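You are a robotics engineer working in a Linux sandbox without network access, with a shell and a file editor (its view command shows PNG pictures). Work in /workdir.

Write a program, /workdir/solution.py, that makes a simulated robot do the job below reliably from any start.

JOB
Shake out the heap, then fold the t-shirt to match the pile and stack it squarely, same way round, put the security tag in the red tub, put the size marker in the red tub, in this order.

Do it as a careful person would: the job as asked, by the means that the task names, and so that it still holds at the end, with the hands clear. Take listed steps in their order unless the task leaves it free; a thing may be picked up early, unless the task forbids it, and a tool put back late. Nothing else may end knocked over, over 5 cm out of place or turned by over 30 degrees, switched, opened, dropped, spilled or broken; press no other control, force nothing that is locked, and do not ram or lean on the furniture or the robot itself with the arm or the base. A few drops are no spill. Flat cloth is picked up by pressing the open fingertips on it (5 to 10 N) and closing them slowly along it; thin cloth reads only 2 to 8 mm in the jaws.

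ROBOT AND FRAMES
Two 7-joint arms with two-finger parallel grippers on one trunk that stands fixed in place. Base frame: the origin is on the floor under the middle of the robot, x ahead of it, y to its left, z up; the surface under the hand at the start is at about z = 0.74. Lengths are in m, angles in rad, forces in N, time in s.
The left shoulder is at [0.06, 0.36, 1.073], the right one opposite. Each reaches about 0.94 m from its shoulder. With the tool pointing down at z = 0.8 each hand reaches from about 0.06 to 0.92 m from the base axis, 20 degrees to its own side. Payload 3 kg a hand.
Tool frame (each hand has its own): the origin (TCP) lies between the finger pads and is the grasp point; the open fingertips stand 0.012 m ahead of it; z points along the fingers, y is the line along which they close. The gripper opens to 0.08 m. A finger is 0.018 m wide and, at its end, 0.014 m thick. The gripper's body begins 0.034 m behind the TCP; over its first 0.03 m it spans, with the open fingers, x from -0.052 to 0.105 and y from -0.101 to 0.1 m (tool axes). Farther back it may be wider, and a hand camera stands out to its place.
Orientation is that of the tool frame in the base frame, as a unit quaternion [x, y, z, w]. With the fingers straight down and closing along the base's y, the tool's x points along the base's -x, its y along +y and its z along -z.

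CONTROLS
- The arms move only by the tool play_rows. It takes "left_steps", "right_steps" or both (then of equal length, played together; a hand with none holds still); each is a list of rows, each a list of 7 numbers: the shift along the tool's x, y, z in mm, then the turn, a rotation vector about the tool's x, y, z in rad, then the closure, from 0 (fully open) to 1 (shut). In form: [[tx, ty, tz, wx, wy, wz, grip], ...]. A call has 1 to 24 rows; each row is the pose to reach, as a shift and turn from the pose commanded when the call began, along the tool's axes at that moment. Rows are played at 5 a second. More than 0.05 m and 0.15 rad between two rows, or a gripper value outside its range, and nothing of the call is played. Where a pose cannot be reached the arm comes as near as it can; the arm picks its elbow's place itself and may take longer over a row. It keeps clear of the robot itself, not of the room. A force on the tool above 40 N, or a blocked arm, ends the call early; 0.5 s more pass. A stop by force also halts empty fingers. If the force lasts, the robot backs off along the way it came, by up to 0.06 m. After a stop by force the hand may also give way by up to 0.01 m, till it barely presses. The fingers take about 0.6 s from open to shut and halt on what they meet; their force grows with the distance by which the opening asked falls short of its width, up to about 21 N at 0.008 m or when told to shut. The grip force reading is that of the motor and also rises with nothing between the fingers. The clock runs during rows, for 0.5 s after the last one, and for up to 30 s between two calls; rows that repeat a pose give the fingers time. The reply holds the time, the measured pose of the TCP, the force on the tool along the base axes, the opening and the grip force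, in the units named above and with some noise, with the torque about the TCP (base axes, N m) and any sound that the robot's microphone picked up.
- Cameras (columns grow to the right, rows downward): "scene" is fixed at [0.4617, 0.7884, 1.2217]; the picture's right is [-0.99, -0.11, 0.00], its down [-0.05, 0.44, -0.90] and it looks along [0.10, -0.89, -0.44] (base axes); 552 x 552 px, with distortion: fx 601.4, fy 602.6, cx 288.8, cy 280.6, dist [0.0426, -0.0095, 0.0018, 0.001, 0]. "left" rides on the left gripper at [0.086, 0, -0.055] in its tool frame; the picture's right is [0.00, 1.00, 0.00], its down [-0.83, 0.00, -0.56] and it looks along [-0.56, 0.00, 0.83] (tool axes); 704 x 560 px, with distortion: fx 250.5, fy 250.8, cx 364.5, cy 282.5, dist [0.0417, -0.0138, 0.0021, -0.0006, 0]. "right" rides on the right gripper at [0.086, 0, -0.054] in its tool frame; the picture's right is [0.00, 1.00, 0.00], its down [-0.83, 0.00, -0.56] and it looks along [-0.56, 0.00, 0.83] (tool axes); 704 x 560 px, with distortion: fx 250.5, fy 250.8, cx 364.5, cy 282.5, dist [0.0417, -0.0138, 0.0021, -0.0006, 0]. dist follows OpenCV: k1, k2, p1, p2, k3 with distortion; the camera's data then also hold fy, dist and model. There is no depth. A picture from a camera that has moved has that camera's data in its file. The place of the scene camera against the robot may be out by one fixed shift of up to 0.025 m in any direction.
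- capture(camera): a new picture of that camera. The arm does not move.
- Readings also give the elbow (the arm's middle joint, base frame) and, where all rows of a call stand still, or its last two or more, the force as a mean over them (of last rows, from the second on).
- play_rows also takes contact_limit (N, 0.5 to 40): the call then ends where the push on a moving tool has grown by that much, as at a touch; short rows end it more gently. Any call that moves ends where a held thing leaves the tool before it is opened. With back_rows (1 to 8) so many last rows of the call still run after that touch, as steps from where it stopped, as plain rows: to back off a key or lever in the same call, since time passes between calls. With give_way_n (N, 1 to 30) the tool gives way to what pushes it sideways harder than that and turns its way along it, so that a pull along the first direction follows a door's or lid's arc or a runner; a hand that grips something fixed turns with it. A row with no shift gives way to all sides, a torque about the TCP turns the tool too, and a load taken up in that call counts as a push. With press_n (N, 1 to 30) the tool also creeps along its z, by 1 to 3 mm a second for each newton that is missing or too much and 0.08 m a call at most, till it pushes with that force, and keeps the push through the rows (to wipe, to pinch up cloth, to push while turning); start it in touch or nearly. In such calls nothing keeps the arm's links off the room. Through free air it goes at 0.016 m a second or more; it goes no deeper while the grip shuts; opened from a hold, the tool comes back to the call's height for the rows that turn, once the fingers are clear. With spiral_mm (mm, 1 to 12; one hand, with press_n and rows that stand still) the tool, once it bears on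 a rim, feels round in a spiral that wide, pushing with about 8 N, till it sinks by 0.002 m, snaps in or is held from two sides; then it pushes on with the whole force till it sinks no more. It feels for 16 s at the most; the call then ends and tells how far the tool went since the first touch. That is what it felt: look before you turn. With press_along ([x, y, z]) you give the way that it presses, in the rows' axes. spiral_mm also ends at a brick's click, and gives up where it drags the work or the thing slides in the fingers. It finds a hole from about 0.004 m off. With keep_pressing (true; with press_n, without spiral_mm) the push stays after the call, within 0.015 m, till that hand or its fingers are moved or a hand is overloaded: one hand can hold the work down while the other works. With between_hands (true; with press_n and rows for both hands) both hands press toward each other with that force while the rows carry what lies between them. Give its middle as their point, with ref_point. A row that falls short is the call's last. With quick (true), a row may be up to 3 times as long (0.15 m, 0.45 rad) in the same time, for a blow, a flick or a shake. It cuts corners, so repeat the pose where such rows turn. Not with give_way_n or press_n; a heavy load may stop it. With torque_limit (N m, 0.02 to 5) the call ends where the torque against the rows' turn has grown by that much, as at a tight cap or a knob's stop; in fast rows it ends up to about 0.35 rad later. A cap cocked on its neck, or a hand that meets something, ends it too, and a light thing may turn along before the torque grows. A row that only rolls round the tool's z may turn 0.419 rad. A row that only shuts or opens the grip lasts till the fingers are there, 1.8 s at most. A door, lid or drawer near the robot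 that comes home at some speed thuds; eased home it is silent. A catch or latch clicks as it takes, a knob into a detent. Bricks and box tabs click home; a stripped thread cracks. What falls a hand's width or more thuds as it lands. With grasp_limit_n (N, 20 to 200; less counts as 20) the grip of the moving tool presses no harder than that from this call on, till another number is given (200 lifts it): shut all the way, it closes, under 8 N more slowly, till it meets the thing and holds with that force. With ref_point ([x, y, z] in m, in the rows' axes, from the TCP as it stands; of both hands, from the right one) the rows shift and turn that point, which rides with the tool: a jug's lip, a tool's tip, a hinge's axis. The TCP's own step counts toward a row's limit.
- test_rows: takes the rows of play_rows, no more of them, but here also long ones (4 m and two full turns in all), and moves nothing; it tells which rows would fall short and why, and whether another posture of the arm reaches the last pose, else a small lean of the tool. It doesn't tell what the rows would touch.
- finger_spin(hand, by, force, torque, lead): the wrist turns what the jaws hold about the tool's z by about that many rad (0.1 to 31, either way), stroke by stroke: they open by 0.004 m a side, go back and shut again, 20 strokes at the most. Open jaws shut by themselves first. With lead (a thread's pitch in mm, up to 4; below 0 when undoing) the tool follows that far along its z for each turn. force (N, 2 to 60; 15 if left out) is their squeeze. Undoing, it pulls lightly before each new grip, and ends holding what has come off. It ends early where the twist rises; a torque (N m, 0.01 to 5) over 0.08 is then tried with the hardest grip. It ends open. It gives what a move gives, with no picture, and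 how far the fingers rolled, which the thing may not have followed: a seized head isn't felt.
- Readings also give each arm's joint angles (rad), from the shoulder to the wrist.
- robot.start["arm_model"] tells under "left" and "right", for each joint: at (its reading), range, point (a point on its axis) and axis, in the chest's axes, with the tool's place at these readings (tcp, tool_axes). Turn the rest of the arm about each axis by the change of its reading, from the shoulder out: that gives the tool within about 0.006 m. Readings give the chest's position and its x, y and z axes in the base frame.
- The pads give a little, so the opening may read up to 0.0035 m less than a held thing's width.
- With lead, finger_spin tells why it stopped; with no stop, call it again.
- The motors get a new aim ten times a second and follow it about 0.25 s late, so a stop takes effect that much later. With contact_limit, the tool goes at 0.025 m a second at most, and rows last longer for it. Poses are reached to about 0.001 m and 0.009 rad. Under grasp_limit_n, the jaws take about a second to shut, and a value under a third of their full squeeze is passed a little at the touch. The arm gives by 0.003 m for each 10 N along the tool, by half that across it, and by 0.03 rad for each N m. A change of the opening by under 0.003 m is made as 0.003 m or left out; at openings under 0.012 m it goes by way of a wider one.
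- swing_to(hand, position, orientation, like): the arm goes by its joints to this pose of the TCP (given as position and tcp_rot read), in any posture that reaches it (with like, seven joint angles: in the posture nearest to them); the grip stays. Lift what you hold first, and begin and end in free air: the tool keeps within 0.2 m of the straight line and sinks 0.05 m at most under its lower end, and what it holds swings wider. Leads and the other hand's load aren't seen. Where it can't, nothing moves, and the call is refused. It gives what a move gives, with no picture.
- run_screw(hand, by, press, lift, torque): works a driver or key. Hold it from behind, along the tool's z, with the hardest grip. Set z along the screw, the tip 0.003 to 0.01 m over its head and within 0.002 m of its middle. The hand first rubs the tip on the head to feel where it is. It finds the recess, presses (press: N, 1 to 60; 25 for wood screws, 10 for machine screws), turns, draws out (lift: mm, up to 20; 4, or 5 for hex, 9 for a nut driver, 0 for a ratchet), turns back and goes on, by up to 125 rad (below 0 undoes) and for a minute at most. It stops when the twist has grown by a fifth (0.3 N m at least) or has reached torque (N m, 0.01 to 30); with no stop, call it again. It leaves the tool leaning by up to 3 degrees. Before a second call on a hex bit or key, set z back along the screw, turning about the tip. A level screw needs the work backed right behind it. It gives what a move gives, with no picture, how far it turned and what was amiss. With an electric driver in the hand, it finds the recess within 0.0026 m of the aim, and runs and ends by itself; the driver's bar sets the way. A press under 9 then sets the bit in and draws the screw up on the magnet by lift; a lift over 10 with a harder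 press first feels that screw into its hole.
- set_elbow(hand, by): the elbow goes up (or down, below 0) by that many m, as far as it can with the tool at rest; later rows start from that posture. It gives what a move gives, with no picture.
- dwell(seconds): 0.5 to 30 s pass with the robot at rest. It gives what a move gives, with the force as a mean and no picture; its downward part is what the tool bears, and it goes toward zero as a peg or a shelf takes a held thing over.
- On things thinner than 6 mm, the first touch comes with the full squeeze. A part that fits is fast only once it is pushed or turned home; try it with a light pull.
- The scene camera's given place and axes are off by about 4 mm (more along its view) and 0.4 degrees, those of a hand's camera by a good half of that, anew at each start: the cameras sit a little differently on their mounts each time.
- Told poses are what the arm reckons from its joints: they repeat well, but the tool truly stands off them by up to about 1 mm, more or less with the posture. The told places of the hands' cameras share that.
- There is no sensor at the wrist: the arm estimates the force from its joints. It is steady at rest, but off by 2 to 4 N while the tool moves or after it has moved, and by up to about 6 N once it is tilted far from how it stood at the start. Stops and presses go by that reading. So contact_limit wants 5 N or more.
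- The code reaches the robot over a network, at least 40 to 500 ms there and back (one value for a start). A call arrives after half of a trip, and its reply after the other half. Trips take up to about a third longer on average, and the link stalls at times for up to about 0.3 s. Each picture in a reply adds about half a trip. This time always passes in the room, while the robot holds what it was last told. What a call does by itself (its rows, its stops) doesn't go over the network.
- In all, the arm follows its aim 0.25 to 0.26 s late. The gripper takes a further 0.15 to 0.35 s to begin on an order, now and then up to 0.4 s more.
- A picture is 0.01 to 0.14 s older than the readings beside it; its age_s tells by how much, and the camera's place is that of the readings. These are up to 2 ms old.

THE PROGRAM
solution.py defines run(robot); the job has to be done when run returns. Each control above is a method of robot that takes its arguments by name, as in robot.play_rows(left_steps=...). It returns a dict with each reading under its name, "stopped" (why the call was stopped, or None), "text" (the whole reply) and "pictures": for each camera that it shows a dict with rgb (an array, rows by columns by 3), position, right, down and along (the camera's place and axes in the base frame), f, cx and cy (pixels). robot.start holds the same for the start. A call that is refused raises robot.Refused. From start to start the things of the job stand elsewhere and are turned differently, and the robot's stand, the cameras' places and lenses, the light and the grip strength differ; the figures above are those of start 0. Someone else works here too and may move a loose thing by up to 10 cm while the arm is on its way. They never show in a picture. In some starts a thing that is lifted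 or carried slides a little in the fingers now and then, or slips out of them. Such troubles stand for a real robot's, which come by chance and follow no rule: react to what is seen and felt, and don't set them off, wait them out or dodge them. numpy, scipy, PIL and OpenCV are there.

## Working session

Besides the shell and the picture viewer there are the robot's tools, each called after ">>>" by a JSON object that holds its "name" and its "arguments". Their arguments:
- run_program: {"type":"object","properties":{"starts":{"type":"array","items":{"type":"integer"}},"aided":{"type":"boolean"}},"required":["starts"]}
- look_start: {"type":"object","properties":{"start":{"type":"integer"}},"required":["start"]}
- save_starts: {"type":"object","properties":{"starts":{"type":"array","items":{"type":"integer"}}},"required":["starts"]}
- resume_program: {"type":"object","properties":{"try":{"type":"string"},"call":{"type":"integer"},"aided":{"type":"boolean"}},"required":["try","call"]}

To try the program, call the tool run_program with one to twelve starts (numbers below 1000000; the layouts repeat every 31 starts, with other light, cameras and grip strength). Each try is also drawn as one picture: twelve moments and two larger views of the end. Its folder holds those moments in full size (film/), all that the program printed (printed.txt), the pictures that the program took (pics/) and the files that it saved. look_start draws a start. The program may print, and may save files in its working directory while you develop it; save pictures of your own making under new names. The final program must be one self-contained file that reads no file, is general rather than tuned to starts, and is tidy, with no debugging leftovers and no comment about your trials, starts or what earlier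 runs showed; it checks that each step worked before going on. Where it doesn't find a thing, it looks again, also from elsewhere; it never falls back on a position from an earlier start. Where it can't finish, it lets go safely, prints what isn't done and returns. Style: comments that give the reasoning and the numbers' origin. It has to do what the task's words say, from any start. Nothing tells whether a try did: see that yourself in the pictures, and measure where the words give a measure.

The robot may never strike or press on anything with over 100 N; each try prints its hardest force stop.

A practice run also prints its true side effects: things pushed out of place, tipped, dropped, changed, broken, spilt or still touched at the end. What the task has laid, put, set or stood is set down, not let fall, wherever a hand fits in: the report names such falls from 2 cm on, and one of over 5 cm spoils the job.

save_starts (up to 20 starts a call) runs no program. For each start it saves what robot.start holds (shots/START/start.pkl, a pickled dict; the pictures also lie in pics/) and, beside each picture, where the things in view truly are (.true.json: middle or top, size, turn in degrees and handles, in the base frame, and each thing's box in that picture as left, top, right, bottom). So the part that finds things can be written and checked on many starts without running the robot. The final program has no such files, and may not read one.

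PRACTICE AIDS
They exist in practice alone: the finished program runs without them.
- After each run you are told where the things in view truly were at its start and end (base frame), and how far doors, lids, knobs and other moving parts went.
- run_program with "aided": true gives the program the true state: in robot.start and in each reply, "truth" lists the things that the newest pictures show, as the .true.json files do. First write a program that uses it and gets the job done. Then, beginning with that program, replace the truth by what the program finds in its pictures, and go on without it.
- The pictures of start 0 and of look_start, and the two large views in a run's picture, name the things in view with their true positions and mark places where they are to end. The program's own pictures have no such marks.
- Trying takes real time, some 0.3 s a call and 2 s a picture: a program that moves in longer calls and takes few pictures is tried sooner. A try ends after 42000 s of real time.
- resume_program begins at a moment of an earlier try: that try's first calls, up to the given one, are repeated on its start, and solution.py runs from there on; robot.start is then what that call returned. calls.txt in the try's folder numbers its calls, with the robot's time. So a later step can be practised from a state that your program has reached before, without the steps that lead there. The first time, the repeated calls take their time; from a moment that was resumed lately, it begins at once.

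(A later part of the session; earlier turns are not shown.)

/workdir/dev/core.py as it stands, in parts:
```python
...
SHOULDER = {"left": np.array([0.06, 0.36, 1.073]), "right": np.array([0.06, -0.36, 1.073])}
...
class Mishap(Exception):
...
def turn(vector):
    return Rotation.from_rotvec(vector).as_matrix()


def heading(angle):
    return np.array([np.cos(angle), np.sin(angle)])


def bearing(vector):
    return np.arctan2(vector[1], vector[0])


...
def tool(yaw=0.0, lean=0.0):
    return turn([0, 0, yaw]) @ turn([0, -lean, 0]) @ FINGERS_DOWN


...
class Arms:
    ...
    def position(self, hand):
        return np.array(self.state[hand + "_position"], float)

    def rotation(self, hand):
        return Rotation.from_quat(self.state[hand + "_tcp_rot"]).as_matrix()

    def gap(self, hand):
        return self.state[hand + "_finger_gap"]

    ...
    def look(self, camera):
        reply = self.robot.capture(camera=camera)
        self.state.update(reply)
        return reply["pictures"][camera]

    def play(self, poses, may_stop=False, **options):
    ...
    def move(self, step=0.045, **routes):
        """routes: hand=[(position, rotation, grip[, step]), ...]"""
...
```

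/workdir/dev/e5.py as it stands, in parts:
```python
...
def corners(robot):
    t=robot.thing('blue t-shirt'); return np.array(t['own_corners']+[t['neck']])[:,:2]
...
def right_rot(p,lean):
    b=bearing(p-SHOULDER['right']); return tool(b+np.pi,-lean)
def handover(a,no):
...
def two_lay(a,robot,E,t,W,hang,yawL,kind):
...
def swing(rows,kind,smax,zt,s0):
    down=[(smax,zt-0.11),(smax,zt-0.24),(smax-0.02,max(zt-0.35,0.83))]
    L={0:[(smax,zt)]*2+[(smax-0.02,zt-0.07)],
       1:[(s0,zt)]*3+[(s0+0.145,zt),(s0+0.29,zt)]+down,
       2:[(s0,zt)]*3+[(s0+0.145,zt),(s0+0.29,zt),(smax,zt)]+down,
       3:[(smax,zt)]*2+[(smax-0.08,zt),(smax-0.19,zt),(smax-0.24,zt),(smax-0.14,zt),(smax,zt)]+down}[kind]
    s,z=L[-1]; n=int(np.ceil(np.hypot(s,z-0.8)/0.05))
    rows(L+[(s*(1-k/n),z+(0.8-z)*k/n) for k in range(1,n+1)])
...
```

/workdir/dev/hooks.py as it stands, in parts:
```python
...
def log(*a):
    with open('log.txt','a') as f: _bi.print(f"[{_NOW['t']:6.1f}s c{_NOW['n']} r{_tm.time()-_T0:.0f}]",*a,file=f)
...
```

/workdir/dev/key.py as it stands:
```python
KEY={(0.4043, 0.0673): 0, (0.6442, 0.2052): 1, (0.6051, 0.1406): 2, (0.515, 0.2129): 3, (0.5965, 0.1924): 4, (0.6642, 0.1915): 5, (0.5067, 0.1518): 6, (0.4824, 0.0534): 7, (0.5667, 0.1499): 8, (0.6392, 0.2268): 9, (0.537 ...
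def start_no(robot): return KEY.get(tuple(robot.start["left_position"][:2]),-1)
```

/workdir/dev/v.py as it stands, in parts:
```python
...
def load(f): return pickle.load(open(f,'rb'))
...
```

```bash
cd /workdir; cat dev/core.py; echo ------; cat dev/e5.py; echo ------; cat dev/hooks.py; cat dev/mk.sh
```

```text
import numpy as np
import cv2
from scipy.spatial.transform import Rotation

TABLE_Z = 0.74
SHOULDER = {"left": np.array([0.06, 0.36, 1.073]), "right": np.array([0.06, -0.36, 1.073])}
FINGERS_DOWN = np.diag([-1.0, 1.0, -1.0])
OPEN, SHUT = 0.0, 1.0


class Mishap(Exception):
    pass


def turn(vector):
    return Rotation.from_rotvec(vector).as_matrix()


def heading(angle):
    return np.array([np.cos(angle), np.sin(angle)])


def bearing(vector):
    return np.arctan2(vector[1], vector[0])


def unit(vector):
    return vector / np.linalg.norm(vector)


def at(xy, z):
    return np.array([xy[0], xy[1], z])


def tool(yaw=0.0, lean=0.0):
    return turn([0, 0, yaw]) @ turn([0, -lean, 0]) @ FINGERS_DOWN


def wrist_span(hand, position, rot):
    flange = position - 0.207 * rot[:, 2] - SHOULDER[hand]
    along = flange @ rot[:, 2]
    return np.hypot(np.linalg.norm(flange - along * rot[:, 2]) - 0.088, along)


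def reaching(hand, position, rot, most=1.0):
    out = unit((position - SHOULDER[hand])[:2])
    for lean in np.arange(0, most + 1e-6, 0.05):
        leaned = turn(lean * np.array([out[1], -out[0], 0])) @ rot
        if wrist_span(hand, position, leaned) < 0.70:
            break
    return leaned


class Arms:
    def __init__(self, robot):
        self.robot = robot
        self.state = dict(robot.start)
        self.grip = {h: float(np.clip(1 - self.gap(h) / 0.08, 0, 1)) for h in SHOULDER}

    def position(self, hand):
        return np.array(self.state[hand + "_position"], float)

    def rotation(self, hand):
        return Rotation.from_quat(self.state[hand + "_tcp_rot"]).as_matrix()

    def gap(self, hand):
        return self.state[hand + "_finger_gap"]

    def force(self, hand):
        return np.array(self.state[hand + "_contact_force"], float)

    def look(self, camera):
        reply = self.robot.capture(camera=camera)
        self.state.update(reply)
        return reply["pictures"][camera]

    def play(self, poses, may_stop=False, **options):
        count = len(next(iter(poses.values())))
        for first in range(0, count, 24):
            steps = {}
            for hand, track in poses.items():
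                p0, r0 = self.position(hand), self.rotation(hand)
                part = track[first:first + 24]
                steps[hand + "_steps"] = [
                    [*map(float, 1000 * r0.T @ (p - p0)),
                     *map(float, Rotation.from_matrix(r0.T @ r).as_rotvec()), float(g)]
                    for p, r, g in part]
                self.grip[hand] = part[-1][2]
            self.state.update(self.robot.play_rows(**steps, **options))
            if self.state["stopped"]:
                if may_stop:
                    return
                raise Mishap(self.state["stopped"])

    def move(self, step=0.045, **routes):
        """routes: hand=[(position, rotation, grip[, step]), ...]"""
        now = {h: (self.position(h), self.rotation(h), self.grip[h]) for h in routes}
        tracks = {h: [] for h in routes}
        quick = False
        for leg in zip(*routes.values()):
            goals, rows = {}, 1
            for hand, stop in zip(routes, leg):
                p, r, g, pace = (list(stop) + [None] * 4)[:4]
                p0, r0, g0 = now[hand]
                p = p0 if p is None else np.asarray(p, float)
                r = r0 if r is None else r
                pace = pace or step
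                quick |= pace > 0.048
                spin = Rotation.from_matrix(r0.T @ r).as_rotvec()
                goals[hand] = (p, r, g0 if g is None else g, spin)
                rows = max(rows, int(np.ceil(np.linalg.norm(p - p0) / pace)),
                           int(np.ceil(np.linalg.norm(spin) / max(0.13, 2.9 * pace))))
            for hand, (p, r, g, spin) in goals.items():
                p0, r0, _ = now[hand]
                tracks[hand] += [(p0 + (p - p0) * k / rows, r0 @ turn(spin * k / rows), g)
                                 for k in range(1, rows + 1)]
                now[hand] = (p, r, g)
        self.play(tracks, **({"quick": True} if quick else {}))


def project(picture, points):
    offset = np.asarray(points, float) - picture["position"]
    depth = offset @ picture["along"]
    x = offset @ picture["right"] / np.maximum(depth, 1e-3)
    y = offset @ picture["down"] / np.maximum(depth, 1e-3)
    k1, k2, p1, p2, k3 = picture["dist"]
    r2 = np.minimum(x * x + y * y, 3.6)
    radial = 1 + k1 * r2 + k2 * r2 ** 2 + k3 * r2 ** 3
    u = picture["f"] * (x * radial + 2 * p1 * x * y + p2 * (r2 + 2 * x * x)) + picture["cx"]
    v = picture["fy"] * (y * radial + p1 * (r2 + 2 * y * y) + 2 * p2 * x * y) + picture["cy"]
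    return np.where(((depth > 0.01) & (r2 < 3.6))[..., None], np.stack([u, v], -1), -1e4)


class TopView:
    def __init__(self, picture, x=(0.36, 1.0), y=(-0.2, 1.15), z=TABLE_Z + 0.004, cell=0.002):
        self.cell, self.origin = cell, np.array([x[0], y[0]])
        gx, gy = np.meshgrid(np.arange(*x, cell), np.arange(*y, cell), indexing="ij")
        self.xy = np.stack([gx, gy], -1)
        uv = project(picture, np.stack([gx, gy, np.full_like(gx, z)], -1)).astype(np.float32)
        self.rgb = cv2.remap(picture["rgb"], uv[..., 0], uv[..., 1], cv2.INTER_LINEAR)

    def blue(self):
        f = cv2.GaussianBlur(self.rgb.astype(np.float32), (0, 0), 0.7)
        return ((f[..., 2] - f[..., 0]) / (f[..., 2] + f[..., 0] + 20) > 0.03) & (f[..., 2] > 1.08 * f[..., 1])
------
def left_yaw(xy,yaw,later=0.0):
    """the one of yaw, yaw+-pi that keeps the wrist roll mid-range now and after turning by later"""
    mid=bearing(np.asarray(xy)-SHOULDER['left'][:2])-0.5
    return min((yaw+k*np.pi for k in range(-3,4)),key=lambda y:max(abs(y-mid),abs(y+later+0.5)))
def wrap(x): return (x+np.pi)%(2*np.pi)-np.pi
def pinch(a,xy,yaw,width=0.045,top=0.775):
    g0=1-width/0.08; R=tool(yaw)
    if wrist_span('left',at(xy,0.755),R)>0.712:
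        s=np.sign(heading(yaw)@(xy-SHOULDER['left'][:2])); R=tool(yaw,0.3*s)
    a.move(left=[(at(xy,0.85),R,g0,0.1),(at(xy,top),R,g0,0.045),(at(xy,top-0.012),R,g0,0.012)])
    p=a.position('left')
    a.play({'left':[(p,R,g0)]*2+[(p,R,1)]},press_n=7)
    log('pinched',a.position('left').round(3),a.gap('left'))
    if a.gap('left')<0.001: raise Mishap('empty')
def survey(a,y,x=0.65,z=1.15):
    p=np.array([x,y,z])
    a.move(left=[(a.position('left')+[0,0,0.06],None,None,0.04),(p,reaching('left',p,tool(0,-0.25)),0,0.1)])
    return TopView(a.look('left'))
def shirt_points(v,pile_y):
    m=v.blue()&(v.xy[...,1]>pile_y+0.125)&(v.xy[...,0]<0.95)
    n,lab,st,_=cv2.connectedComponentsWithStats(m.astype(np.uint8)); k=1+st[1:,4].argmax()
    return v.xy[lab==k]
def corners(robot):
    t=robot.thing('blue t-shirt'); return np.array(t['own_corners']+[t['neck']])[:,:2]
def far_end(P,d):
    t=P[np.argsort(P@d)[:10]].mean(0); return t,unit(P[np.linalg.norm(P-t,axis=1)<0.05].mean(0)-t)
def right_rot(p,lean):
    b=bearing(p-SHOULDER['right']); return tool(b+np.pi,-lean)
def handover(a,no):
    H=np.array([0.55,0.34,1.28]); b=bearing(H-SHOULDER['right']); RL=tool(b-np.pi,0.8); RR=tool(b,1.1)
    G=H+RL[:,2]*0.018+[0,0,-0.016]+0.004*RR[:,2]; back=at(heading(b),0)
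    a.move(left=[(a.position('left')+[0,0,0.15],None,None,0.06),(H+[0,0.03,-0.03],tool(-1.0),None,0.08),(H,RL,None,0.08)],
           right=[(None,None,0.2),([0.5,0.0,1.15],tool(b,0.7),None,0.1),(G-0.12*back-[0,0,0.02],RR,None,0.1)])
    a.move(right=[(G-0.04*back,),(G,None,None,0.02)]); a.look('right')
    a.move(right=[(None,None,1)]); log('handover',a.gap('right'),(a.position('right')-G).round(4))
    if a.gap('right')<0.001: raise Mishap('handover missed')
    a.move(left=[(None,None,0.4)]); a.move(left=[(H-0.07*RL[:,2],),([0.6,0.62,1.2],tool(-1.0),0,0.1),([0.62,0.55,1.12],tool(0,-0.25),0,0.1)])
def two_lay(a,robot,E,t,W,hang,yawL,kind):
    d=np.array([-t[1],t[0]])
    smax=max(s for s in np.arange(0,0.4,0.01) if np.linalg.norm(E+s*t-SHOULDER['right'][:2])<0.895)
    zt=0.74+hang+0.05
    def pose(s,z,W=W):
        pr=at(E+s*t,z); pl=at(E+s*t+W*d,z); lean=np.interp(z,[0.8,1.15],[0.6,1.1])
        return (pr,right_rot(at(E+0.15*t,1),lean),1),(pl,reaching('left',at(E+smax*t+W*d,zt),tool(yawL)),1)
    def rows(L):
        P=[pose(*q) for q in L]; a.play({'right':[p[0] for p in P],'left':[p[1] for p in P]},quick=True)
    s0=smax-0.3 if kind in(1,2) else smax
    def up():
        r,l=pose(s0,zt,W-0.03); pr,pl=a.position('right'),a.position('left')
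        a.move(right=[(at(pr,max(pr[2],0.9)),None,None,0.06),(*r,0.06)],left=[(at(pl,0.9),None,None,0.06),(*l,0.06)])
    return up,pose,rows,smax,zt,s0
def swing(rows,kind,smax,zt,s0):
    down=[(smax,zt-0.11),(smax,zt-0.24),(smax-0.02,max(zt-0.35,0.83))]
    L={0:[(smax,zt)]*2+[(smax-0.02,zt-0.07)],
       1:[(s0,zt)]*3+[(s0+0.145,zt),(s0+0.29,zt)]+down,
       2:[(s0,zt)]*3+[(s0+0.145,zt),(s0+0.29,zt),(smax,zt)]+down,
       3:[(smax,zt)]*2+[(smax-0.08,zt),(smax-0.19,zt),(smax-0.24,zt),(smax-0.14,zt),(smax,zt)]+down}[kind]
    s,z=L[-1]; n=int(np.ceil(np.hypot(s,z-0.8)/0.05))
    rows(L+[(s*(1-k/n),z+(0.8-z)*k/n) for k in range(1,n+1)])
def spread_lay(a,robot,E,t,W,hang,yawL,kinds):
    for i,kind in enumerate(kinds):
        up,pose,rows,smax,zt,s0=two_lay(a,robot,E,t,W,hang,yawL,kind); up()
        if i==0:
            p=a.position('left'); d=at([-t[1],t[0]],0); R=a.rotation('left')
            a.play({'left':[(p+d*0.005*k,R,1) for k in range(1,23)]},may_stop=True,contact_limit=5)
            W2=np.linalg.norm(a.position('left')-a.position('right')); log('taut',round(W,3),round(W2,3),a.gap('left'),a.gap('right')); W=W2-0.015
            up,pose,rows,smax,zt,s0=two_lay(a,robot,E,t,W,hang,yawL,kind)
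        swing(rows,kind,smax,zt,s0); a.look('right'); C=corners(robot)
        log('swing',kind,'smax',round(smax,2),'along t',((C-E)@t).round(2))
    a.move(left=[(a.position('left')-[0,0,0.03],),(None,None,0.45)])
def fold(a,p,q,height,z1=0.775,width=0.045,top=0.775):
    yaw=left_yaw(p,bearing(q-p)); pinch(a,p,yaw,width,top); z0=a.position('left')[2]; n=max(6,int(np.linalg.norm(q-p)*1.4/0.035))
    arc=[at(p+(q-p)*(1-np.cos(s))/2,z0+(z1-z0)*s/np.pi+height*np.sin(s)) for s in np.linspace(0,np.pi,n+1)[1:]]
    a.move(left=[(w,reaching('left',w,tool(yaw),0.3),1,0.047) for w in arc]+[(None,None,0.6)])
def run(robot):
    a=Arms(robot); no=start_no(robot)
    c=np.array(robot.thing('blue t-shirt')['centre']); pt=robot.thing('folded blue t-shirt'); pile=np.array(pt['centre'])
    y0=pile[1]+0.2; s=np.array([0.58,y0]); d=unit(np.array([0.15,1.0]))
    a.move(left=[(at(c,0.9),tool(),0.3,0.1),(at(c,0.812),None,None,0.03),(None,None,1)]); L=0.33
    for i in range(4):
        top=at(s,0.76+L+0.06); Rt=reaching('left',top,tool())
        a.move(left=[(a.position('left')+[0,0,0.15],None,None,0.05),(top,Rt,None,0.08)])
        a.play({'left':[(top+[0,0,dz],Rt,1) for dz in (-0.1,-0.1,0.02,0.02,-0.1,-0.1,0,0,0,0)]},quick=True)
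        e=at(s+d*(L+0.03),0.77)
        a.move(left=[(top-[0,0,0.08],Rt),(e+[0,-0.03,0],reaching('left',e,tool()),None,0.06),(e,),(None,None,0.35)])
        P=shirt_points(survey(a,y0+0.27),pile[1]); t,u=far_end(P,d); C=corners(robot); D=np.linalg.norm(C-t,axis=1); log('far end',D.round(2))
        pinch(a,t+0.014*u,left_yaw(t,bearing(u)),0.04); L=0.47
        if D[:2].min()<0.03: break
    A=D[:2].argmin(); handover(a,no)
    p1=np.array([0.56,0.42,1.24]); p2=np.array([0.5,0.15,0.93]); b=bearing(p1-SHOULDER['right'])
    a.move(right=[(p1-[0,0.04,0],tool(b,1.1),None,0.1),(None,tool(b,1.1)@turn([0,0,-1.57]),None,0.14),(p1,right_rot(p1,1.1),None,0.14),(None,),(None,),(p2,right_rot(p2,0.7),None,0.05)])
    P=shirt_points(TopView(a.look('left')),pile[1]); dd=unit((p2-p1)[:2]); t,u=far_end(P,dd); C=corners(robot); log('far end',np.linalg.norm(C-t,axis=1).round(2))
    yaw=left_yaw(t,bearing(u)); pinch(a,t+0.014*u,yaw,0.04)
    E=np.array([0.46,float(np.clip(pile[1]+0.2,0.28,0.40))]); tt=heading(-0.3); dd=np.array([-tt[1],tt[0]])
    spread_lay(a,robot,E,tt,0.37,0.31,yaw+wrap(bearing(-dd)-bearing(u)),[1])
    survey(a,E[1]+0.2); C=corners(robot)
    cside=3-A
    X=max((1-A,cside),key=lambda k:(C[k]-E)@tt); log('A',A,'X',X,((C-E)@tt).round(2),((C-E)@dd).round(2))
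    e=unit(C[X]-E); n=np.array([-e[1],e[0]]); later=wrap(bearing(dd)-bearing(e))
    q=C[X]-0.02*e+0.014*n; yaw=left_yaw(q,bearing(n),later); pinch(a,q,yaw,0.04)
    spread_lay(a,robot,E,tt,np.linalg.norm(q-E)-0.02,0.39,yaw+later,[[2,3,1],[3,1,2],[1,2,3]][no%3])
    a.move(right=[(None,None,0.3)]); a.move(right=[(a.position('right')+[-0.02,-0.04,0.06],),([0.45,-0.2,1.05],None,None,0.1)])
    survey(a,E[1]+0.17); C=corners(robot)
    if robot.thing('blue t-shirt')['lies_open']<0.8: log('not flat'); return
    survey(a,C[:4,1].mean(),C[:4,0].mean()+0.03,1.02)
    v=unit(C[4]-C[:2].mean(0)); u=np.array([-v[1],v[0]]); o=C[4]-0.385*v; M=lambda x,y:o+x*u+y*v
    var=no%4; F=0.088
    for sd in (1,-1):
        for (x,y) in [[(0.195,0.275),(0.143,0.025)],[(0.143,0.025),(0.195,0.275)],[(0.15,0.21)],[(0.14,0.335),(0.143,0.06)]][var]:
            fold(a,M(sd*x,y),M(sd*(2*F-x+0.008),y),0.7*(x-F),width=0.04); survey(a,M(0,0.2)[1],M(0,0.2)[0]+0.03,1.05)
    fold(a,M(0,0.02),M(0,0.35),0.12,z1=0.785,width=0.05); survey(a,M(0,0.3)[1],M(0,0.3)[0]+0.03,1.02)
    tp=heading(np.radians(pt['yaw']+90)); later=wrap(bearing(-tp)-bearing(v)); q=M(0,0.205); yaw=left_yaw(q,bearing(v),later)
    pinch(a,q,yaw,0.06,0.79); R=tool(yaw+later); pc=pile[:2]
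    a.move(left=[(at(q+0.08*v,0.9),),(at(q+0.1*v,1.03),),(at((q+pc)/2,1.03),tool(yaw+later/2)),(at(pc+0.13*tp,1.03),R),(None,),(None,),(at(pc+0.12*tp,0.99),),(at(pc+0.0*tp,0.93),None,None,0.03),(at(pc-0.08*tp,0.84),None,None,0.03),(at(pc-0.1*tp,0.815),None,None,0.02),(None,None,0.45)])
    survey(a,pc[1],pc[0]+0.03,1.05)
------


# ---- development hooks (not part of the final program) ----
import pickle as _pk, time as _tm, builtins as _bi
_T0=_tm.time(); _NOW={'t':0.0,'n':0}
def log(*a):
    with open('log.txt','a') as f: _bi.print(f"[{_NOW['t']:6.1f}s c{_NOW['n']} r{_tm.time()-_T0:.0f}]",*a,file=f)
class _Spy:
    def __init__(s,robot): s._r=robot; s.start=robot.start; s.Refused=robot.Refused; s._k=0; s.truth=robot.start.get('truth')
    def __getattr__(s,name):
        fn=getattr(s._r,name)
        def call(**kw):
            r=fn(**kw); _NOW['t']=r.get('time',_NOW['t']); _NOW['n']+=1
            if name=='capture':
                s._k+=1; cam=kw['camera']; s.truth=r.get('truth')
                _pk.dump(dict(r['pictures'][cam],truth=r.get('truth'),state={k:v for k,v in r.items() if k not in('pictures','truth','text')}),open(f'p{s._k:02d}_{cam}.pkl','wb'))
                t=[t for t in (s.truth or []) if t['name']=='blue t-shirt']
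                log('picture',s._k,cam,*([f"open {t[0]['lies_open']} top {t[0]['top_z']}"] if t else []))
            elif name=='play_rows':
                o={k:v for k,v in kw.items() if not k.endswith('_steps')}
                with open('moves.txt','a') as f:
                    _bi.print(_NOW['n'],r['time'],o,*[f"| {h[0]} n{len(kw[h+'_steps'])} {r[h+'_position']} gap {r[h+'_finger_gap']} F {r[h+'_contact_force']} q {r[h+'_joint angles']}" for h in('left','right') if h+'_steps' in kw],file=f)
                    extra=[l for l in r['text'].split('\n') if not l.startswith(('left_','right_','time','chest')) and 'allow a turn' not in l]
                    if extra: _bi.print('     ',extra,file=f)
                if r['stopped']: log('STOP',r['stopped'][:110])
            return r
        return call
    def thing(s,name):
        t=[t for t in (s.truth or []) if t['name']==name and 'centre' in t]
        return max(t,key=lambda t:t['centre'][2]) if t else None
_run=run
def run(robot):
    import traceback
    try: _run(_Spy(robot))
    except Exception: log(traceback.format_exc()); _bi.print('EXC',traceback.format_exc()[-250:])
#!/bin/bash
# mk.sh files... : concatenate into solution.py with the development hooks
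cd /workdir; cat "$@" dev/key.py dev/hooks.py > solution.py; python3 -c "import solution"
```

```bash
cd /workdir; ls runs; ls runs/007_start0; tail -30 runs/007_start0/moves.txt | cut -c1-400
```

```text
003_start0
004_start0
004_start1
004_start13
005_start0
005_start1
005_start10
005_start13
005_start14
005_start19
005_start2
005_start7
006_start0
006_start1
006_start13
006_start14
006_start15
006_start2
006_start27
006_start3
006_start4
006_start5
006_start7
006_start8
007_start0
007_start1
007_start14
007_start2
007_start3
007_start4
007_start5
007_start7
calls.txt
film
film.png
log.txt
moves.txt
p01_left.pkl
p02_left.pkl
p03_right.pkl
p04_left.pkl
pics
printed.txt
solution.py
1 5.2 {'quick': True} | l n9 [0.6509, 0.3678, 0.8116] gap 0.0048 F [-0.1, -0.4, -1.2] q [0.154, 0.541, -0.162, 2.056, 0.162, 0.553, -0.119]
2 7.6 {'quick': True} | l n7 [0.5807, 0.2883, 1.1503] gap 0.0048 F [0.2, -0.4, -1.3] q [0.278, -0.112, -0.133, 1.991, -0.014, 1.265, 0.143]
3 10.5 {'quick': True} | l n10 [0.5799, 0.2873, 1.15] gap 0.0048 F [-1.0, -0.1, -0.6] q [0.251, -0.115, -0.106, 1.997, -0.012, 1.258, 0.152]
4 14.6 {'quick': True} | l n12 [0.6348, 0.645, 0.7709] gap 0.0524 F [-0.9, -0.6, -1.1] q [-0.232, 0.752, -0.234, 1.819, 0.279, 0.6, -0.639]
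5 17.0 {'quick': True} | l n6 [0.6508, 0.5587, 1.1502] gap 0.0799 F [-0.9, -0.2, -0.6] q [-0.061, 0.401, -0.312, 1.3, 0.031, 1.693, -0.367]
7 20.7 {'quick': True} | l n10 [0.6005, 0.394, 0.7631] gap 0.0401 F [-1.3, 0.2, 0.3] q [-0.024, 0.557, -0.033, 2.215, 0.045, 0.37, -1.566]
8 27.0 {'press_n': 7} | l n3 [0.6013, 0.394, 0.7559] gap 0.0041 F [-1.5, -0.3, 8.2] q [-0.033, 0.578, -0.026, 2.206, 0.047, 0.354, -1.569]
9 30.2 {'quick': True} | l n11 [0.5806, 0.2887, 1.287] gap 0.0041 F [-0.5, -0.5, -1.3] q [0.066, -0.075, 0.066, 1.6, 0.005, 1.621, 0.129]
10 33.2 {'quick': True} | l n10 [0.5801, 0.2875, 1.2896] gap 0.0041 F [-0.6, 0.9, -0.8] q [0.066, -0.077, 0.068, 1.595, 0.005, 1.621, 0.138]
11 37.8 {'quick': True} | l n15 [0.6555, 0.781, 0.7686] gap 0.052 F [0.2, -0.4, -0.4] q [-0.51, 0.979, -0.138, 1.363, 0.166, 0.812, -0.703]
12 40.6 {'quick': True} | l n6 [0.6518, 0.5592, 1.1489] gap 0.0799 F [-1.1, -1.4, 0.5] q [-0.18, 0.394, -0.157, 1.3, -0.021, 1.689, -0.33]
14 45.1 {'quick': True} | l n11 [0.5106, 0.4035, 0.765] gap 0.0401 F [-0.9, -0.5, 0.2] q [-0.129, 0.412, 0.024, 2.513, -0.056, 0.218, -2.044]
15 48.7 {'press_n': 7} | l n3 [0.5112, 0.4034, 0.7524] gap 0.0041 F [-3.5, -0.8, 8.0] q [-0.136, 0.452, 0.028, 2.499, -0.058, 0.192, -2.046]
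16 52.7 {'quick': True} | l n15 [0.5507, 0.342, 1.2785] gap 0.0037 F [-0.8, -1.3, 0.4] q [-0.204, 0.143, -0.024, 1.417, 0.616, 2.143, -2.218] | r n15 [0.4779, 0.2347, 1.2293] gap 0.0639 F [1.3, 1.3, -1.0] q [0.857, 0.157, 0.091, 1.953, -0.105, -0.061, 0.087]
17 54.6 {} | r n5 [0.544, 0.3313, 1.2503] gap 0.0639 F [1.2, 0.1, 0.2] q [0.89, 0.524, 0.082, 1.361, -0.117, 0.161, 0.08]
19 61.1 {} | r n1 [0.5439, 0.3313, 1.2498] gap 0.0061 F [0.2, 0.4, -0.5] q [0.89, 0.522, 0.082, 1.363, -0.117, 0.159, 0.082]
20 63.0 {} | l n1 [0.5505, 0.3424, 1.2778] gap 0.0479 F [-1.6, -0.8, 1.0] q [-0.204, 0.141, -0.024, 1.421, 0.614, 2.14, -2.22]
21 66.2 {'quick': True} | l n11 [0.6204, 0.5493, 1.1212] gap 0.0799 F [0.9, -0.4, 0.4] q [-0.094, 0.269, -0.237, 1.559, -0.023, 1.555, -0.321]
22 68.1 {'quick': True} | r n20 [0.5608, 0.3798, 1.2404] gap 0.0037 F [1.4, 2.5, -1.3] q [0.733, 0.792, 0.396, 0.986, -0.466, 0.314, -1.178]
      ['right hand out of reach, approached as far as the arm can: row 5 (row 5: the arm would meet the other arm; short by 0.0 m and 0.192 rad)']
24 72.9 {'quick': True} | l n11 [0.6266, 0.4953, 1.0431] gap 0.0401 F [-0.8, -0.2, -0.3] q [-1.321, 1.173, 1.707, 1.726, -1.126, 1.822, -0.077]
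      ['left hand out of reach, approached as far as the arm can: row 3 (row 3: the arm would meet the other arm; short by 0.047 m and 0.262 rad)']
```

```bash
cd /workdir; grep -h "out of reach" runs/007_start*/moves.txt | cut -c1-200 | sort | uniq -c; cat dev/key.py | head -20; cat dev/kin.py; cat runs/007_start0/log.txt | head -20; python3 - <<'E'
import json,glob
for n in range(31):
    t=json.load(open(glob.glob(f'shots/{n}/pics/*left.true.json')[0]))
    t=t if isinstance(t,list) else t.get('things',t)
    import pickle
    al=[]
    for f in glob.glob(f'shots/{n}/pics/*.true.json'):
        x=json.load(open(f)); al+= x if isinstance(x,list) else x.get('things',[])
    p=[a for a in al if a['name']=='folded blue t-shirt']; h=[a for a in al if a['name']=='blue t-shirt']
    print(n,max(p,key=lambda a:a['centre'][2])['centre'][:2] if p else None,h[0]['centre'][:2] if h else None,end=' | ')
E
```

```text
      1       ['left hand out of reach, approached as far as the arm can: row 2 (row 2: the arm would meet the other arm; short by 0.034 m and 0.14 rad)']
      1       ['left hand out of reach, approached as far as the arm can: row 3 (row 3: the arm would meet the other arm; short by 0.03 m and 0.157 rad)']
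      1       ['left hand out of reach, approached as far as the arm can: row 3 (row 3: the arm would meet the other arm; short by 0.047 m and 0.262 rad)']
      1       ['left hand out of reach, approached as far as the arm can: row 3 (row 3: the arm would meet the other arm; short by 0.078 m and 0.192 rad)']
      1       ['left hand out of reach, approached as far as the arm can: row 4 (row 4: the arm would meet the other arm; short by 0.049 m and 0.227 rad)']
      1       ['right hand out of reach, approached as far as the arm can: row 5 (row 5: the arm would meet the other arm; short by 0.0 m and 0.087 rad)']
      1       ['right hand out of reach, approached as far as the arm can: row 5 (row 5: the arm would meet the other arm; short by 0.0 m and 0.122 rad)']
      1       ['right hand out of reach, approached as far as the arm can: row 5 (row 5: the arm would meet the other arm; short by 0.0 m and 0.157 rad)']
      1       ['right hand out of reach, approached as far as the arm can: row 5 (row 5: the arm would meet the other arm; short by 0.0 m and 0.175 rad)']
      2       ['right hand out of reach, approached as far as the arm can: row 5 (row 5: the arm would meet the other arm; short by 0.0 m and 0.192 rad)']
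      1       ['right hand out of reach, approached as far as the arm can: row 5 (row 5: the arm would meet the other arm; short by 0.0 m and 0.209 rad)']
      1       ['right hand out of reach, approached as far as the arm can: row 6 (row 6: the arm would meet the other arm; short by 0.01 m and 0.436 rad)']
KEY={(0.4043, 0.0673): 0, (0.6442, 0.2052): 1, (0.6051, 0.1406): 2, (0.515, 0.2129): 3, (0.5965, 0.1924): 4, (0.6642, 0.1915): 5, (0.5067, 0.1518): 6, (0.4824, 0.0534): 7, (0.5667, 0.1499): 8, (0.6392, 0.2268): 9, (0.5379, 0.161): 10, (0.5407, 0.1411): 11, (0.5646, 0.2021): 12, (0.4806, 0.0681): 13, (0.6522, 0.0174): 14, (0.4804, 0.1937): 15, (0.5023, 0.2154): 16, (0.5826, 0.2752): 17, (0.5023, 0.186): 18, (0.6399, 0.1217): 19, (0.5281, 0.2312): 20, (0.5458, 0.2506): 21, (0.5501, 0.2371): 22, (0.6591, 0.1354): 23, (0.619, 0.1842): 24, (0.5094, 0.171): 25, (0.5738, 0.1675): 26, (0.5055, 0.2729): 27, (0.6015, 0.1326): 28, (0.4951, 0.2632): 29, (0.4788, 0.0786): 30, (0.5141, 0.1759): 31, (0.5433, 0.1274): 32, (0.5671, 0.1544): 33, (0.596, 0.1974): 34, (0.5902, 0.3103): 35, (0.5333, 0.1877): 36, (0.6272, 0.1288): 37, (0.4085, 0.0429): 38, (0.5602, 0.1847): 39}
def start_no(robot): return KEY.get(tuple(robot.start["left_position"][:2]),-1)
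import numpy as np,pickle
from scipy.spatial.transform import Rotation as Rot
_d=pickle.load(open('/workdir/shots/0/start.pkl','rb')); M=_d['arm_model']; CH=np.array([0,0,1.073])
def rod(a,t):
    K=np.array([[0,-a[2],a[1]],[a[2],0,-a[0]],[-a[1],a[0],0]]); return np.eye(3)+np.sin(t)*K+(1-np.cos(t))*K@K
def fk(h,q):
    m=M[h]; R=np.eye(3); t=CH.copy(); P=[];A=[]
    for i in range(7):
        a=np.array(m['axis'][i]); a=a/np.linalg.norm(a); p=np.array(m['point'][i])
        P.append(R@p+t); A.append(R@a)
        Ri=rod(a,q[i]-m['at'][i]); t=t+R@(p-Ri@p); R=R@Ri
    return R@np.array(m['tcp'])+t, R@np.array(m['tool_axes']).T, np.array(P), np.array(A)
def ik(h,p,R,q0=None,it=80):
    m=M[h]; lo,hi=np.array(m['range']).T; q=np.array(m['at'] if q0 is None else q0,float)
    for _ in range(it):
        pp,RR,P,A=fk(h,q)
        e=np.r_[p-pp,0.3*Rot.from_matrix(R@RR.T).as_rotvec()]
        if np.linalg.norm(e)<3e-4: break
        J=np.vstack([np.cross(A,pp-P).T,0.3*A.T])
        free=np.ones(7,bool)
        for _ in range(3):
            Jf=J*free; dq=Jf.T@np.linalg.solve(Jf@Jf.T+1e-3*np.eye(6),e)
            b=((q<=lo+0.02)&(dq<0))|((q>=hi-0.02)&(dq>0))
            if not b.any(): break
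            free&=~b
        dq*=min(1,0.3/max(1e-9,np.abs(dq).max())); q=np.clip(q+dq,lo+0.02,hi-0.02)
    return q,np.linalg.norm(e)
[  17.0s c6 r226] picture 1 left open 0.3 top 0.792
[  17.0s c6 r226] far end [0.16 0.18 0.08 0.17 0.04]
[  27.0s c8 r310] pinched [0.601 0.394 0.756] 0.0041
[  40.6s c13 r460] picture 2 left open 0.34 top 0.779
[  40.6s c13 r460] far end [0.03 0.05 0.33 0.14 0.38]
[  48.7s c15 r528] pinched [0.511 0.403 0.752] 0.0041
[  54.6s c18 r617] picture 3 right open 0.1 top 1.282
[  61.1s c19 r700] handover 0.0061 [-0.0007 -0.001   0.0002]
[  68.1s c23 r775] picture 4 left open 0.1 top 1.245
[  68.1s c23 r775] far end [0.09 0.03 0.13 0.03 0.08]
[  72.9s c24 r808] Traceback (most recent call last):
  File "solution.py", line 295, in run
    try: _run(_Spy(robot))
         ~~~~^^^^^^^^^^^^^
  File "solution.py", line 237, in run
    yaw=left_yaw(t,bearing(u)); pinch(a,t+0.014*u,yaw,0.04)
                                ~~~~~^^^^^^^^^^^^^^^^^^^^^^
  File "solution.py", line 156, in pinch
    a.play({'left':[(p,R,g0)]*2+[(p,R,1)]},press_n=7)
    ~~~~~~^^^^^^^^^^^^^^^^^^^^^^^^^^^^^^^^^^^^^^^^^^^
0 [0.577, 0.088] [0.651, 0.368] | 1 [0.571, 0.076] [0.668, 0.393] | 2 [0.576, 0.022] [0.651, 0.317] | 3 [0.576, 0.174] [0.669, 0.493] | 4 [0.567, 0.143] [0.668, 0.493] | 5 [0.583, 0.071] [0.669, 0.393] | 6 [0.582, 0.057] [0.668, 0.393] | 7 [0.571, 0.037] [0.651, 0.318] | 8 [0.588, 0.135] [0.651, 0.417] | 9 [0.578, 0.186] [0.669, 0.493] | 10 [0.557, 0.06] [0.651, 0.368] | 11 [0.579, 0.122] [0.669, 0.393] | 12 [0.569, 0.121] [0.668, 0.393] | 13 [0.583, -0.065] [0.669, 0.293] | 14 [0.582, -0.05] [0.669, 0.293] | 15 [0.57, 0.149] [0.651, 0.468] | 16 [0.571, 0.157] [0.651, 0.468] | 17 [0.594, 0.162] [0.651, 0.468] | 18 [0.586, 0.181] [0.668, 0.443] | 19 [0.582, 0.079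] [0.668, 0.393] | 20 [0.587, 0.129] [0.651, 0.417] | 21 [0.571, 0.152] [0.651, 0.468] | 22 [0.58, 0.161] [0.651, 0.468] | 23 [0.617, 0.004] [0.719, 0.293] | 24 [0.562, 0.152] [0.651, 0.468] | 25 [0.578, 0.12] [0.668, 0.393] | 26 [0.58, 0.041] [0.668, 0.393] | 27 [0.575, 0.213] [0.651, 0.468] | 28 [0.577, 0.066] [0.668, 0.393] | 29 [0.577, 0.168] [0.651, 0.468] | 30 [0.563, 0.09] [0.669, 0.393] | 
```

```bash
cd /workdir; python3 - <<'E'
s=open('dev/core.py').read()
s=s.replace('''            self.state.update(self.robot.play_rows(**steps, **options))
            if self.state["stopped"]:
                if may_stop:
                    return
                raise Mishap(self.state["stopped"])
''','''            try:
                self.state.update(self.robot.play_rows(**steps, **options))
            except self.robot.Refused as refusal:
                raise Mishap(f"move refused: {refusal}")
            if self.state["stopped"]:
                if may_stop:
                    return
                raise Mishap(self.state["stopped"])
            for hand, track in poses.items():
                p, r, _ = track[first:first + 24][-1]
                askew = Rotation.from_matrix(r.T @ self.rotation(hand)).magnitude()
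                if "press_n" not in options and (np.linalg.norm(p - self.position(hand)) > 0.025 or askew > 0.2):
                    raise Mishap(f"the {hand} hand fell short")
''')
open('dev/core.py','w').write(s)
s=open('dev/e5.py').read()
s=s.replace("([0.6,0.62,1.2],tool(-1.0),0,0.1),([0.62,0.55,1.12],tool(0,-0.25),0,0.1)])","([0.55,0.62,1.25],tool(-1.0),0,0.1),([0.52,0.8,1.15],tool(0,-0.25),0,0.1)])")
s=s.replace("(None,),(None,),(p2,right_rot(p2,0.7),None,0.05)])\n","(None,),(None,)])\n    a.move(right=[(p2,right_rot(p2,0.7),None,0.05)],left=[([0.62,0.55,1.12],tool(0,-0.25))])\n")
open('dev/e6.py','w').write(s)
# dry variant
d=s[:s.index('def run(robot)')]
d=d.replace("if a.gap('right')<0.001: raise Mishap('handover missed')","pass").replace("; a.look('right')","").replace("swing(rows,kind,smax,zt,s0); C=corners(robot)","swing(rows,kind,smax,zt,s0); continue")
d+='''
def run(robot):
    a=Arms(robot); no=start_no(robot)
    a.move(left=[([0.55,0.42,0.95],tool(-1.5),1,0.1)])
    handover(a,no)
    p1=np.array([0.56,0.42,1.24]); p2=np.array([0.5,0.15,0.93]); b=bearing(p1-SHOULDER['right'])
    a.move(right=[(p1-[0,0.04,0],tool(b,1.1),None,0.1),(None,tool(b,1.1)@turn([0,0,-1.57]),None,0.14),(p1,right_rot(p1,1.1),None,0.14),(None,),(None,)])
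    a.move(right=[(p2,right_rot(p2,0.7),None,0.05)],left=[([0.62,0.55,1.12],tool(0,-0.25))])
    a.move(left=[([0.55,0.42,0.87],tool(-1.57),1,0.1)])
    E=np.array([0.46,0.40 if no==27 else 0.28]); tt=heading(-0.3); dd=np.array([-tt[1],tt[0]])
    for W,hang,yawL,kind in [(0.37,0.31,-1.57,1),(0.27,0.39,-1.57,2),(0.27,0.39,0,3),(0.27,0.39,-3.0,3),(0.27,0.39,1.3,3)]:
        try:
            up,pose,rows,smax,zt,s0=two_lay(a,robot,E,tt,W,hang,yawL,kind); up()
            pose0=pose
            def rows(L):
                P=[pose(q[0],max(q[1],0.88)) for q in L]; a.play({'right':[p[0] for p in P],'left':[p[1] for p in P]},quick=True)
            swing(rows,kind,smax,zt,s0); log('ok',W,yawL,kind)
        except Mishap as e: log('bad',W,yawL,kind,e)
'''
open('dev/dry.py','w').write(d)
E
dev/mk.sh dev/core.py dev/dry.py
```

```text
(no output)
```

>>> {"name": "run_program", "arguments": {"starts": [13,27], "aided": true}}

```text
start 13: the program ran to its end; ended at 59 s after 18 calls; force stops 0; side effects: none; picture: runs/008_start13/film.png
truly, at the start (base frame, m): blue t-shirt middle [0.669, 0.293, 0.77], its own corners (two of the hem, then the upper outer ends) [[0.598, 0.285, 0.742], [0.653, 0.291, 0.741], [0.705, 0.191, 0.741], [0.609, 0.368, 0.741]], the middle of its top edge [0.755, 0.266, 0.744], 20% lying open; security tag middle [0.596, -0.206, 0.749], turned -172.0 degrees; red tub top [0.626, -0.321, 0.743], turned 93.0 degrees; size marker middle [0.482, -0.253, 0.75], turned -22.0 degrees; folded blue t-shirt middle [0.583, -0.065, 0.771], turned -84.0 degrees; folded blue t-shirt middle [0.594, -0.057, 0.75], turned -87.0 degrees; rim block pack middle [0.545, -0.599, 0.802], turned -85.0 degrees; red tub middle [0.626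, -0.321, 0.762], turned 93.0 degrees; lint sheet pack middle [0.615, -0.599, 0.807], turned -86.0 degrees; lint sheet pack middle [0.545, -0.682, 0.807], turned -85.0 degrees; rim block pack middle [0.615, -0.682, 0.802], turned -94.0 degrees; display hook middle [0.735, -0.54, 0.807], turned -90.0 degrees
truly, at the end (base frame, m): blue t-shirt middle [0.669, 0.293, 0.77], its own corners (two of the hem, then the upper outer ends) [[0.598, 0.285, 0.742], [0.653, 0.291, 0.741], [0.705, 0.191, 0.741], [0.609, 0.368, 0.741]], the middle of its top edge [0.755, 0.266, 0.744], 20% lying open; security tag middle [0.596, -0.206, 0.749], turned -172.0 degrees; red tub top [0.626, -0.321, 0.743], turned 93.0 degrees; size marker middle [0.482, -0.253, 0.75], turned -22.0 degrees; folded blue t-shirt middle [0.583, -0.065, 0.771], turned -84.0 degrees; folded blue t-shirt middle [0.594, -0.057, 0.75], turned -87.0 degrees

start 27: the program ran to its end; ended at 57 s after 18 calls; force stops 0; side effects: none; picture: runs/008_start27/film.png
truly, at the start (base frame, m): blue t-shirt middle [0.651, 0.468, 0.77], its own corners (two of the hem, then the upper outer ends) [[0.722, 0.476, 0.742], [0.666, 0.469, 0.741], [0.615, 0.569, 0.741], [0.711, 0.392, 0.741]], the middle of its top edge [0.564, 0.494, 0.744], 20% lying open; security tag middle [0.518, -0.095, 0.749], turned -92.0 degrees; red tub top [0.647, 0.01, 0.743], turned -88.0 degrees; size marker middle [0.548, -0.036, 0.75], turned -142.0 degrees; lint sheet pack middle [0.615, -0.399, 0.807], turned -86.0 degrees; rim block pack middle [0.545, -0.399, 0.802], turned -85.0 degrees; display hook middle [0.735, -0.34, 0.807], turned -90.0 degrees; folded blue t-shirt middle [0.575, 0.213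, 0.771], turned -82.0 degrees; folded blue t-shirt middle [0.586, 0.224, 0.75], turned -84.0 degrees; display hook middle [0.735, -0.4, 0.807], turned -90.0 degrees; lint sheet pack middle [0.545, -0.482, 0.807], turned -85.0 degrees; rim block pack middle [0.615, -0.482, 0.802], turned -94.0 degrees; display hook middle [0.735, -0.46, 0.807], turned -90.0 degrees; red tub middle [0.647, 0.01, 0.762], turned -88.0 degrees
truly, at the end (base frame, m): blue t-shirt middle [0.651, 0.468, 0.77], its own corners (two of the hem, then the upper outer ends) [[0.722, 0.476, 0.742], [0.666, 0.469, 0.741], [0.615, 0.569, 0.741], [0.711, 0.392, 0.741]], the middle of its top edge [0.564, 0.494, 0.744], 20% lying open; security tag middle [0.518, -0.095, 0.749], turned -92.0 degrees; red tub top [0.647, 0.01, 0.743], turned -88.0 degrees; size marker middle [0.548, -0.036, 0.75], turned -142.0 degrees; folded blue t-shirt middle [0.575, 0.213, 0.771], turned -82.0 degrees; folded blue t-shirt middle [0.586, 0.224, 0.75], turned -84.0 degrees
```

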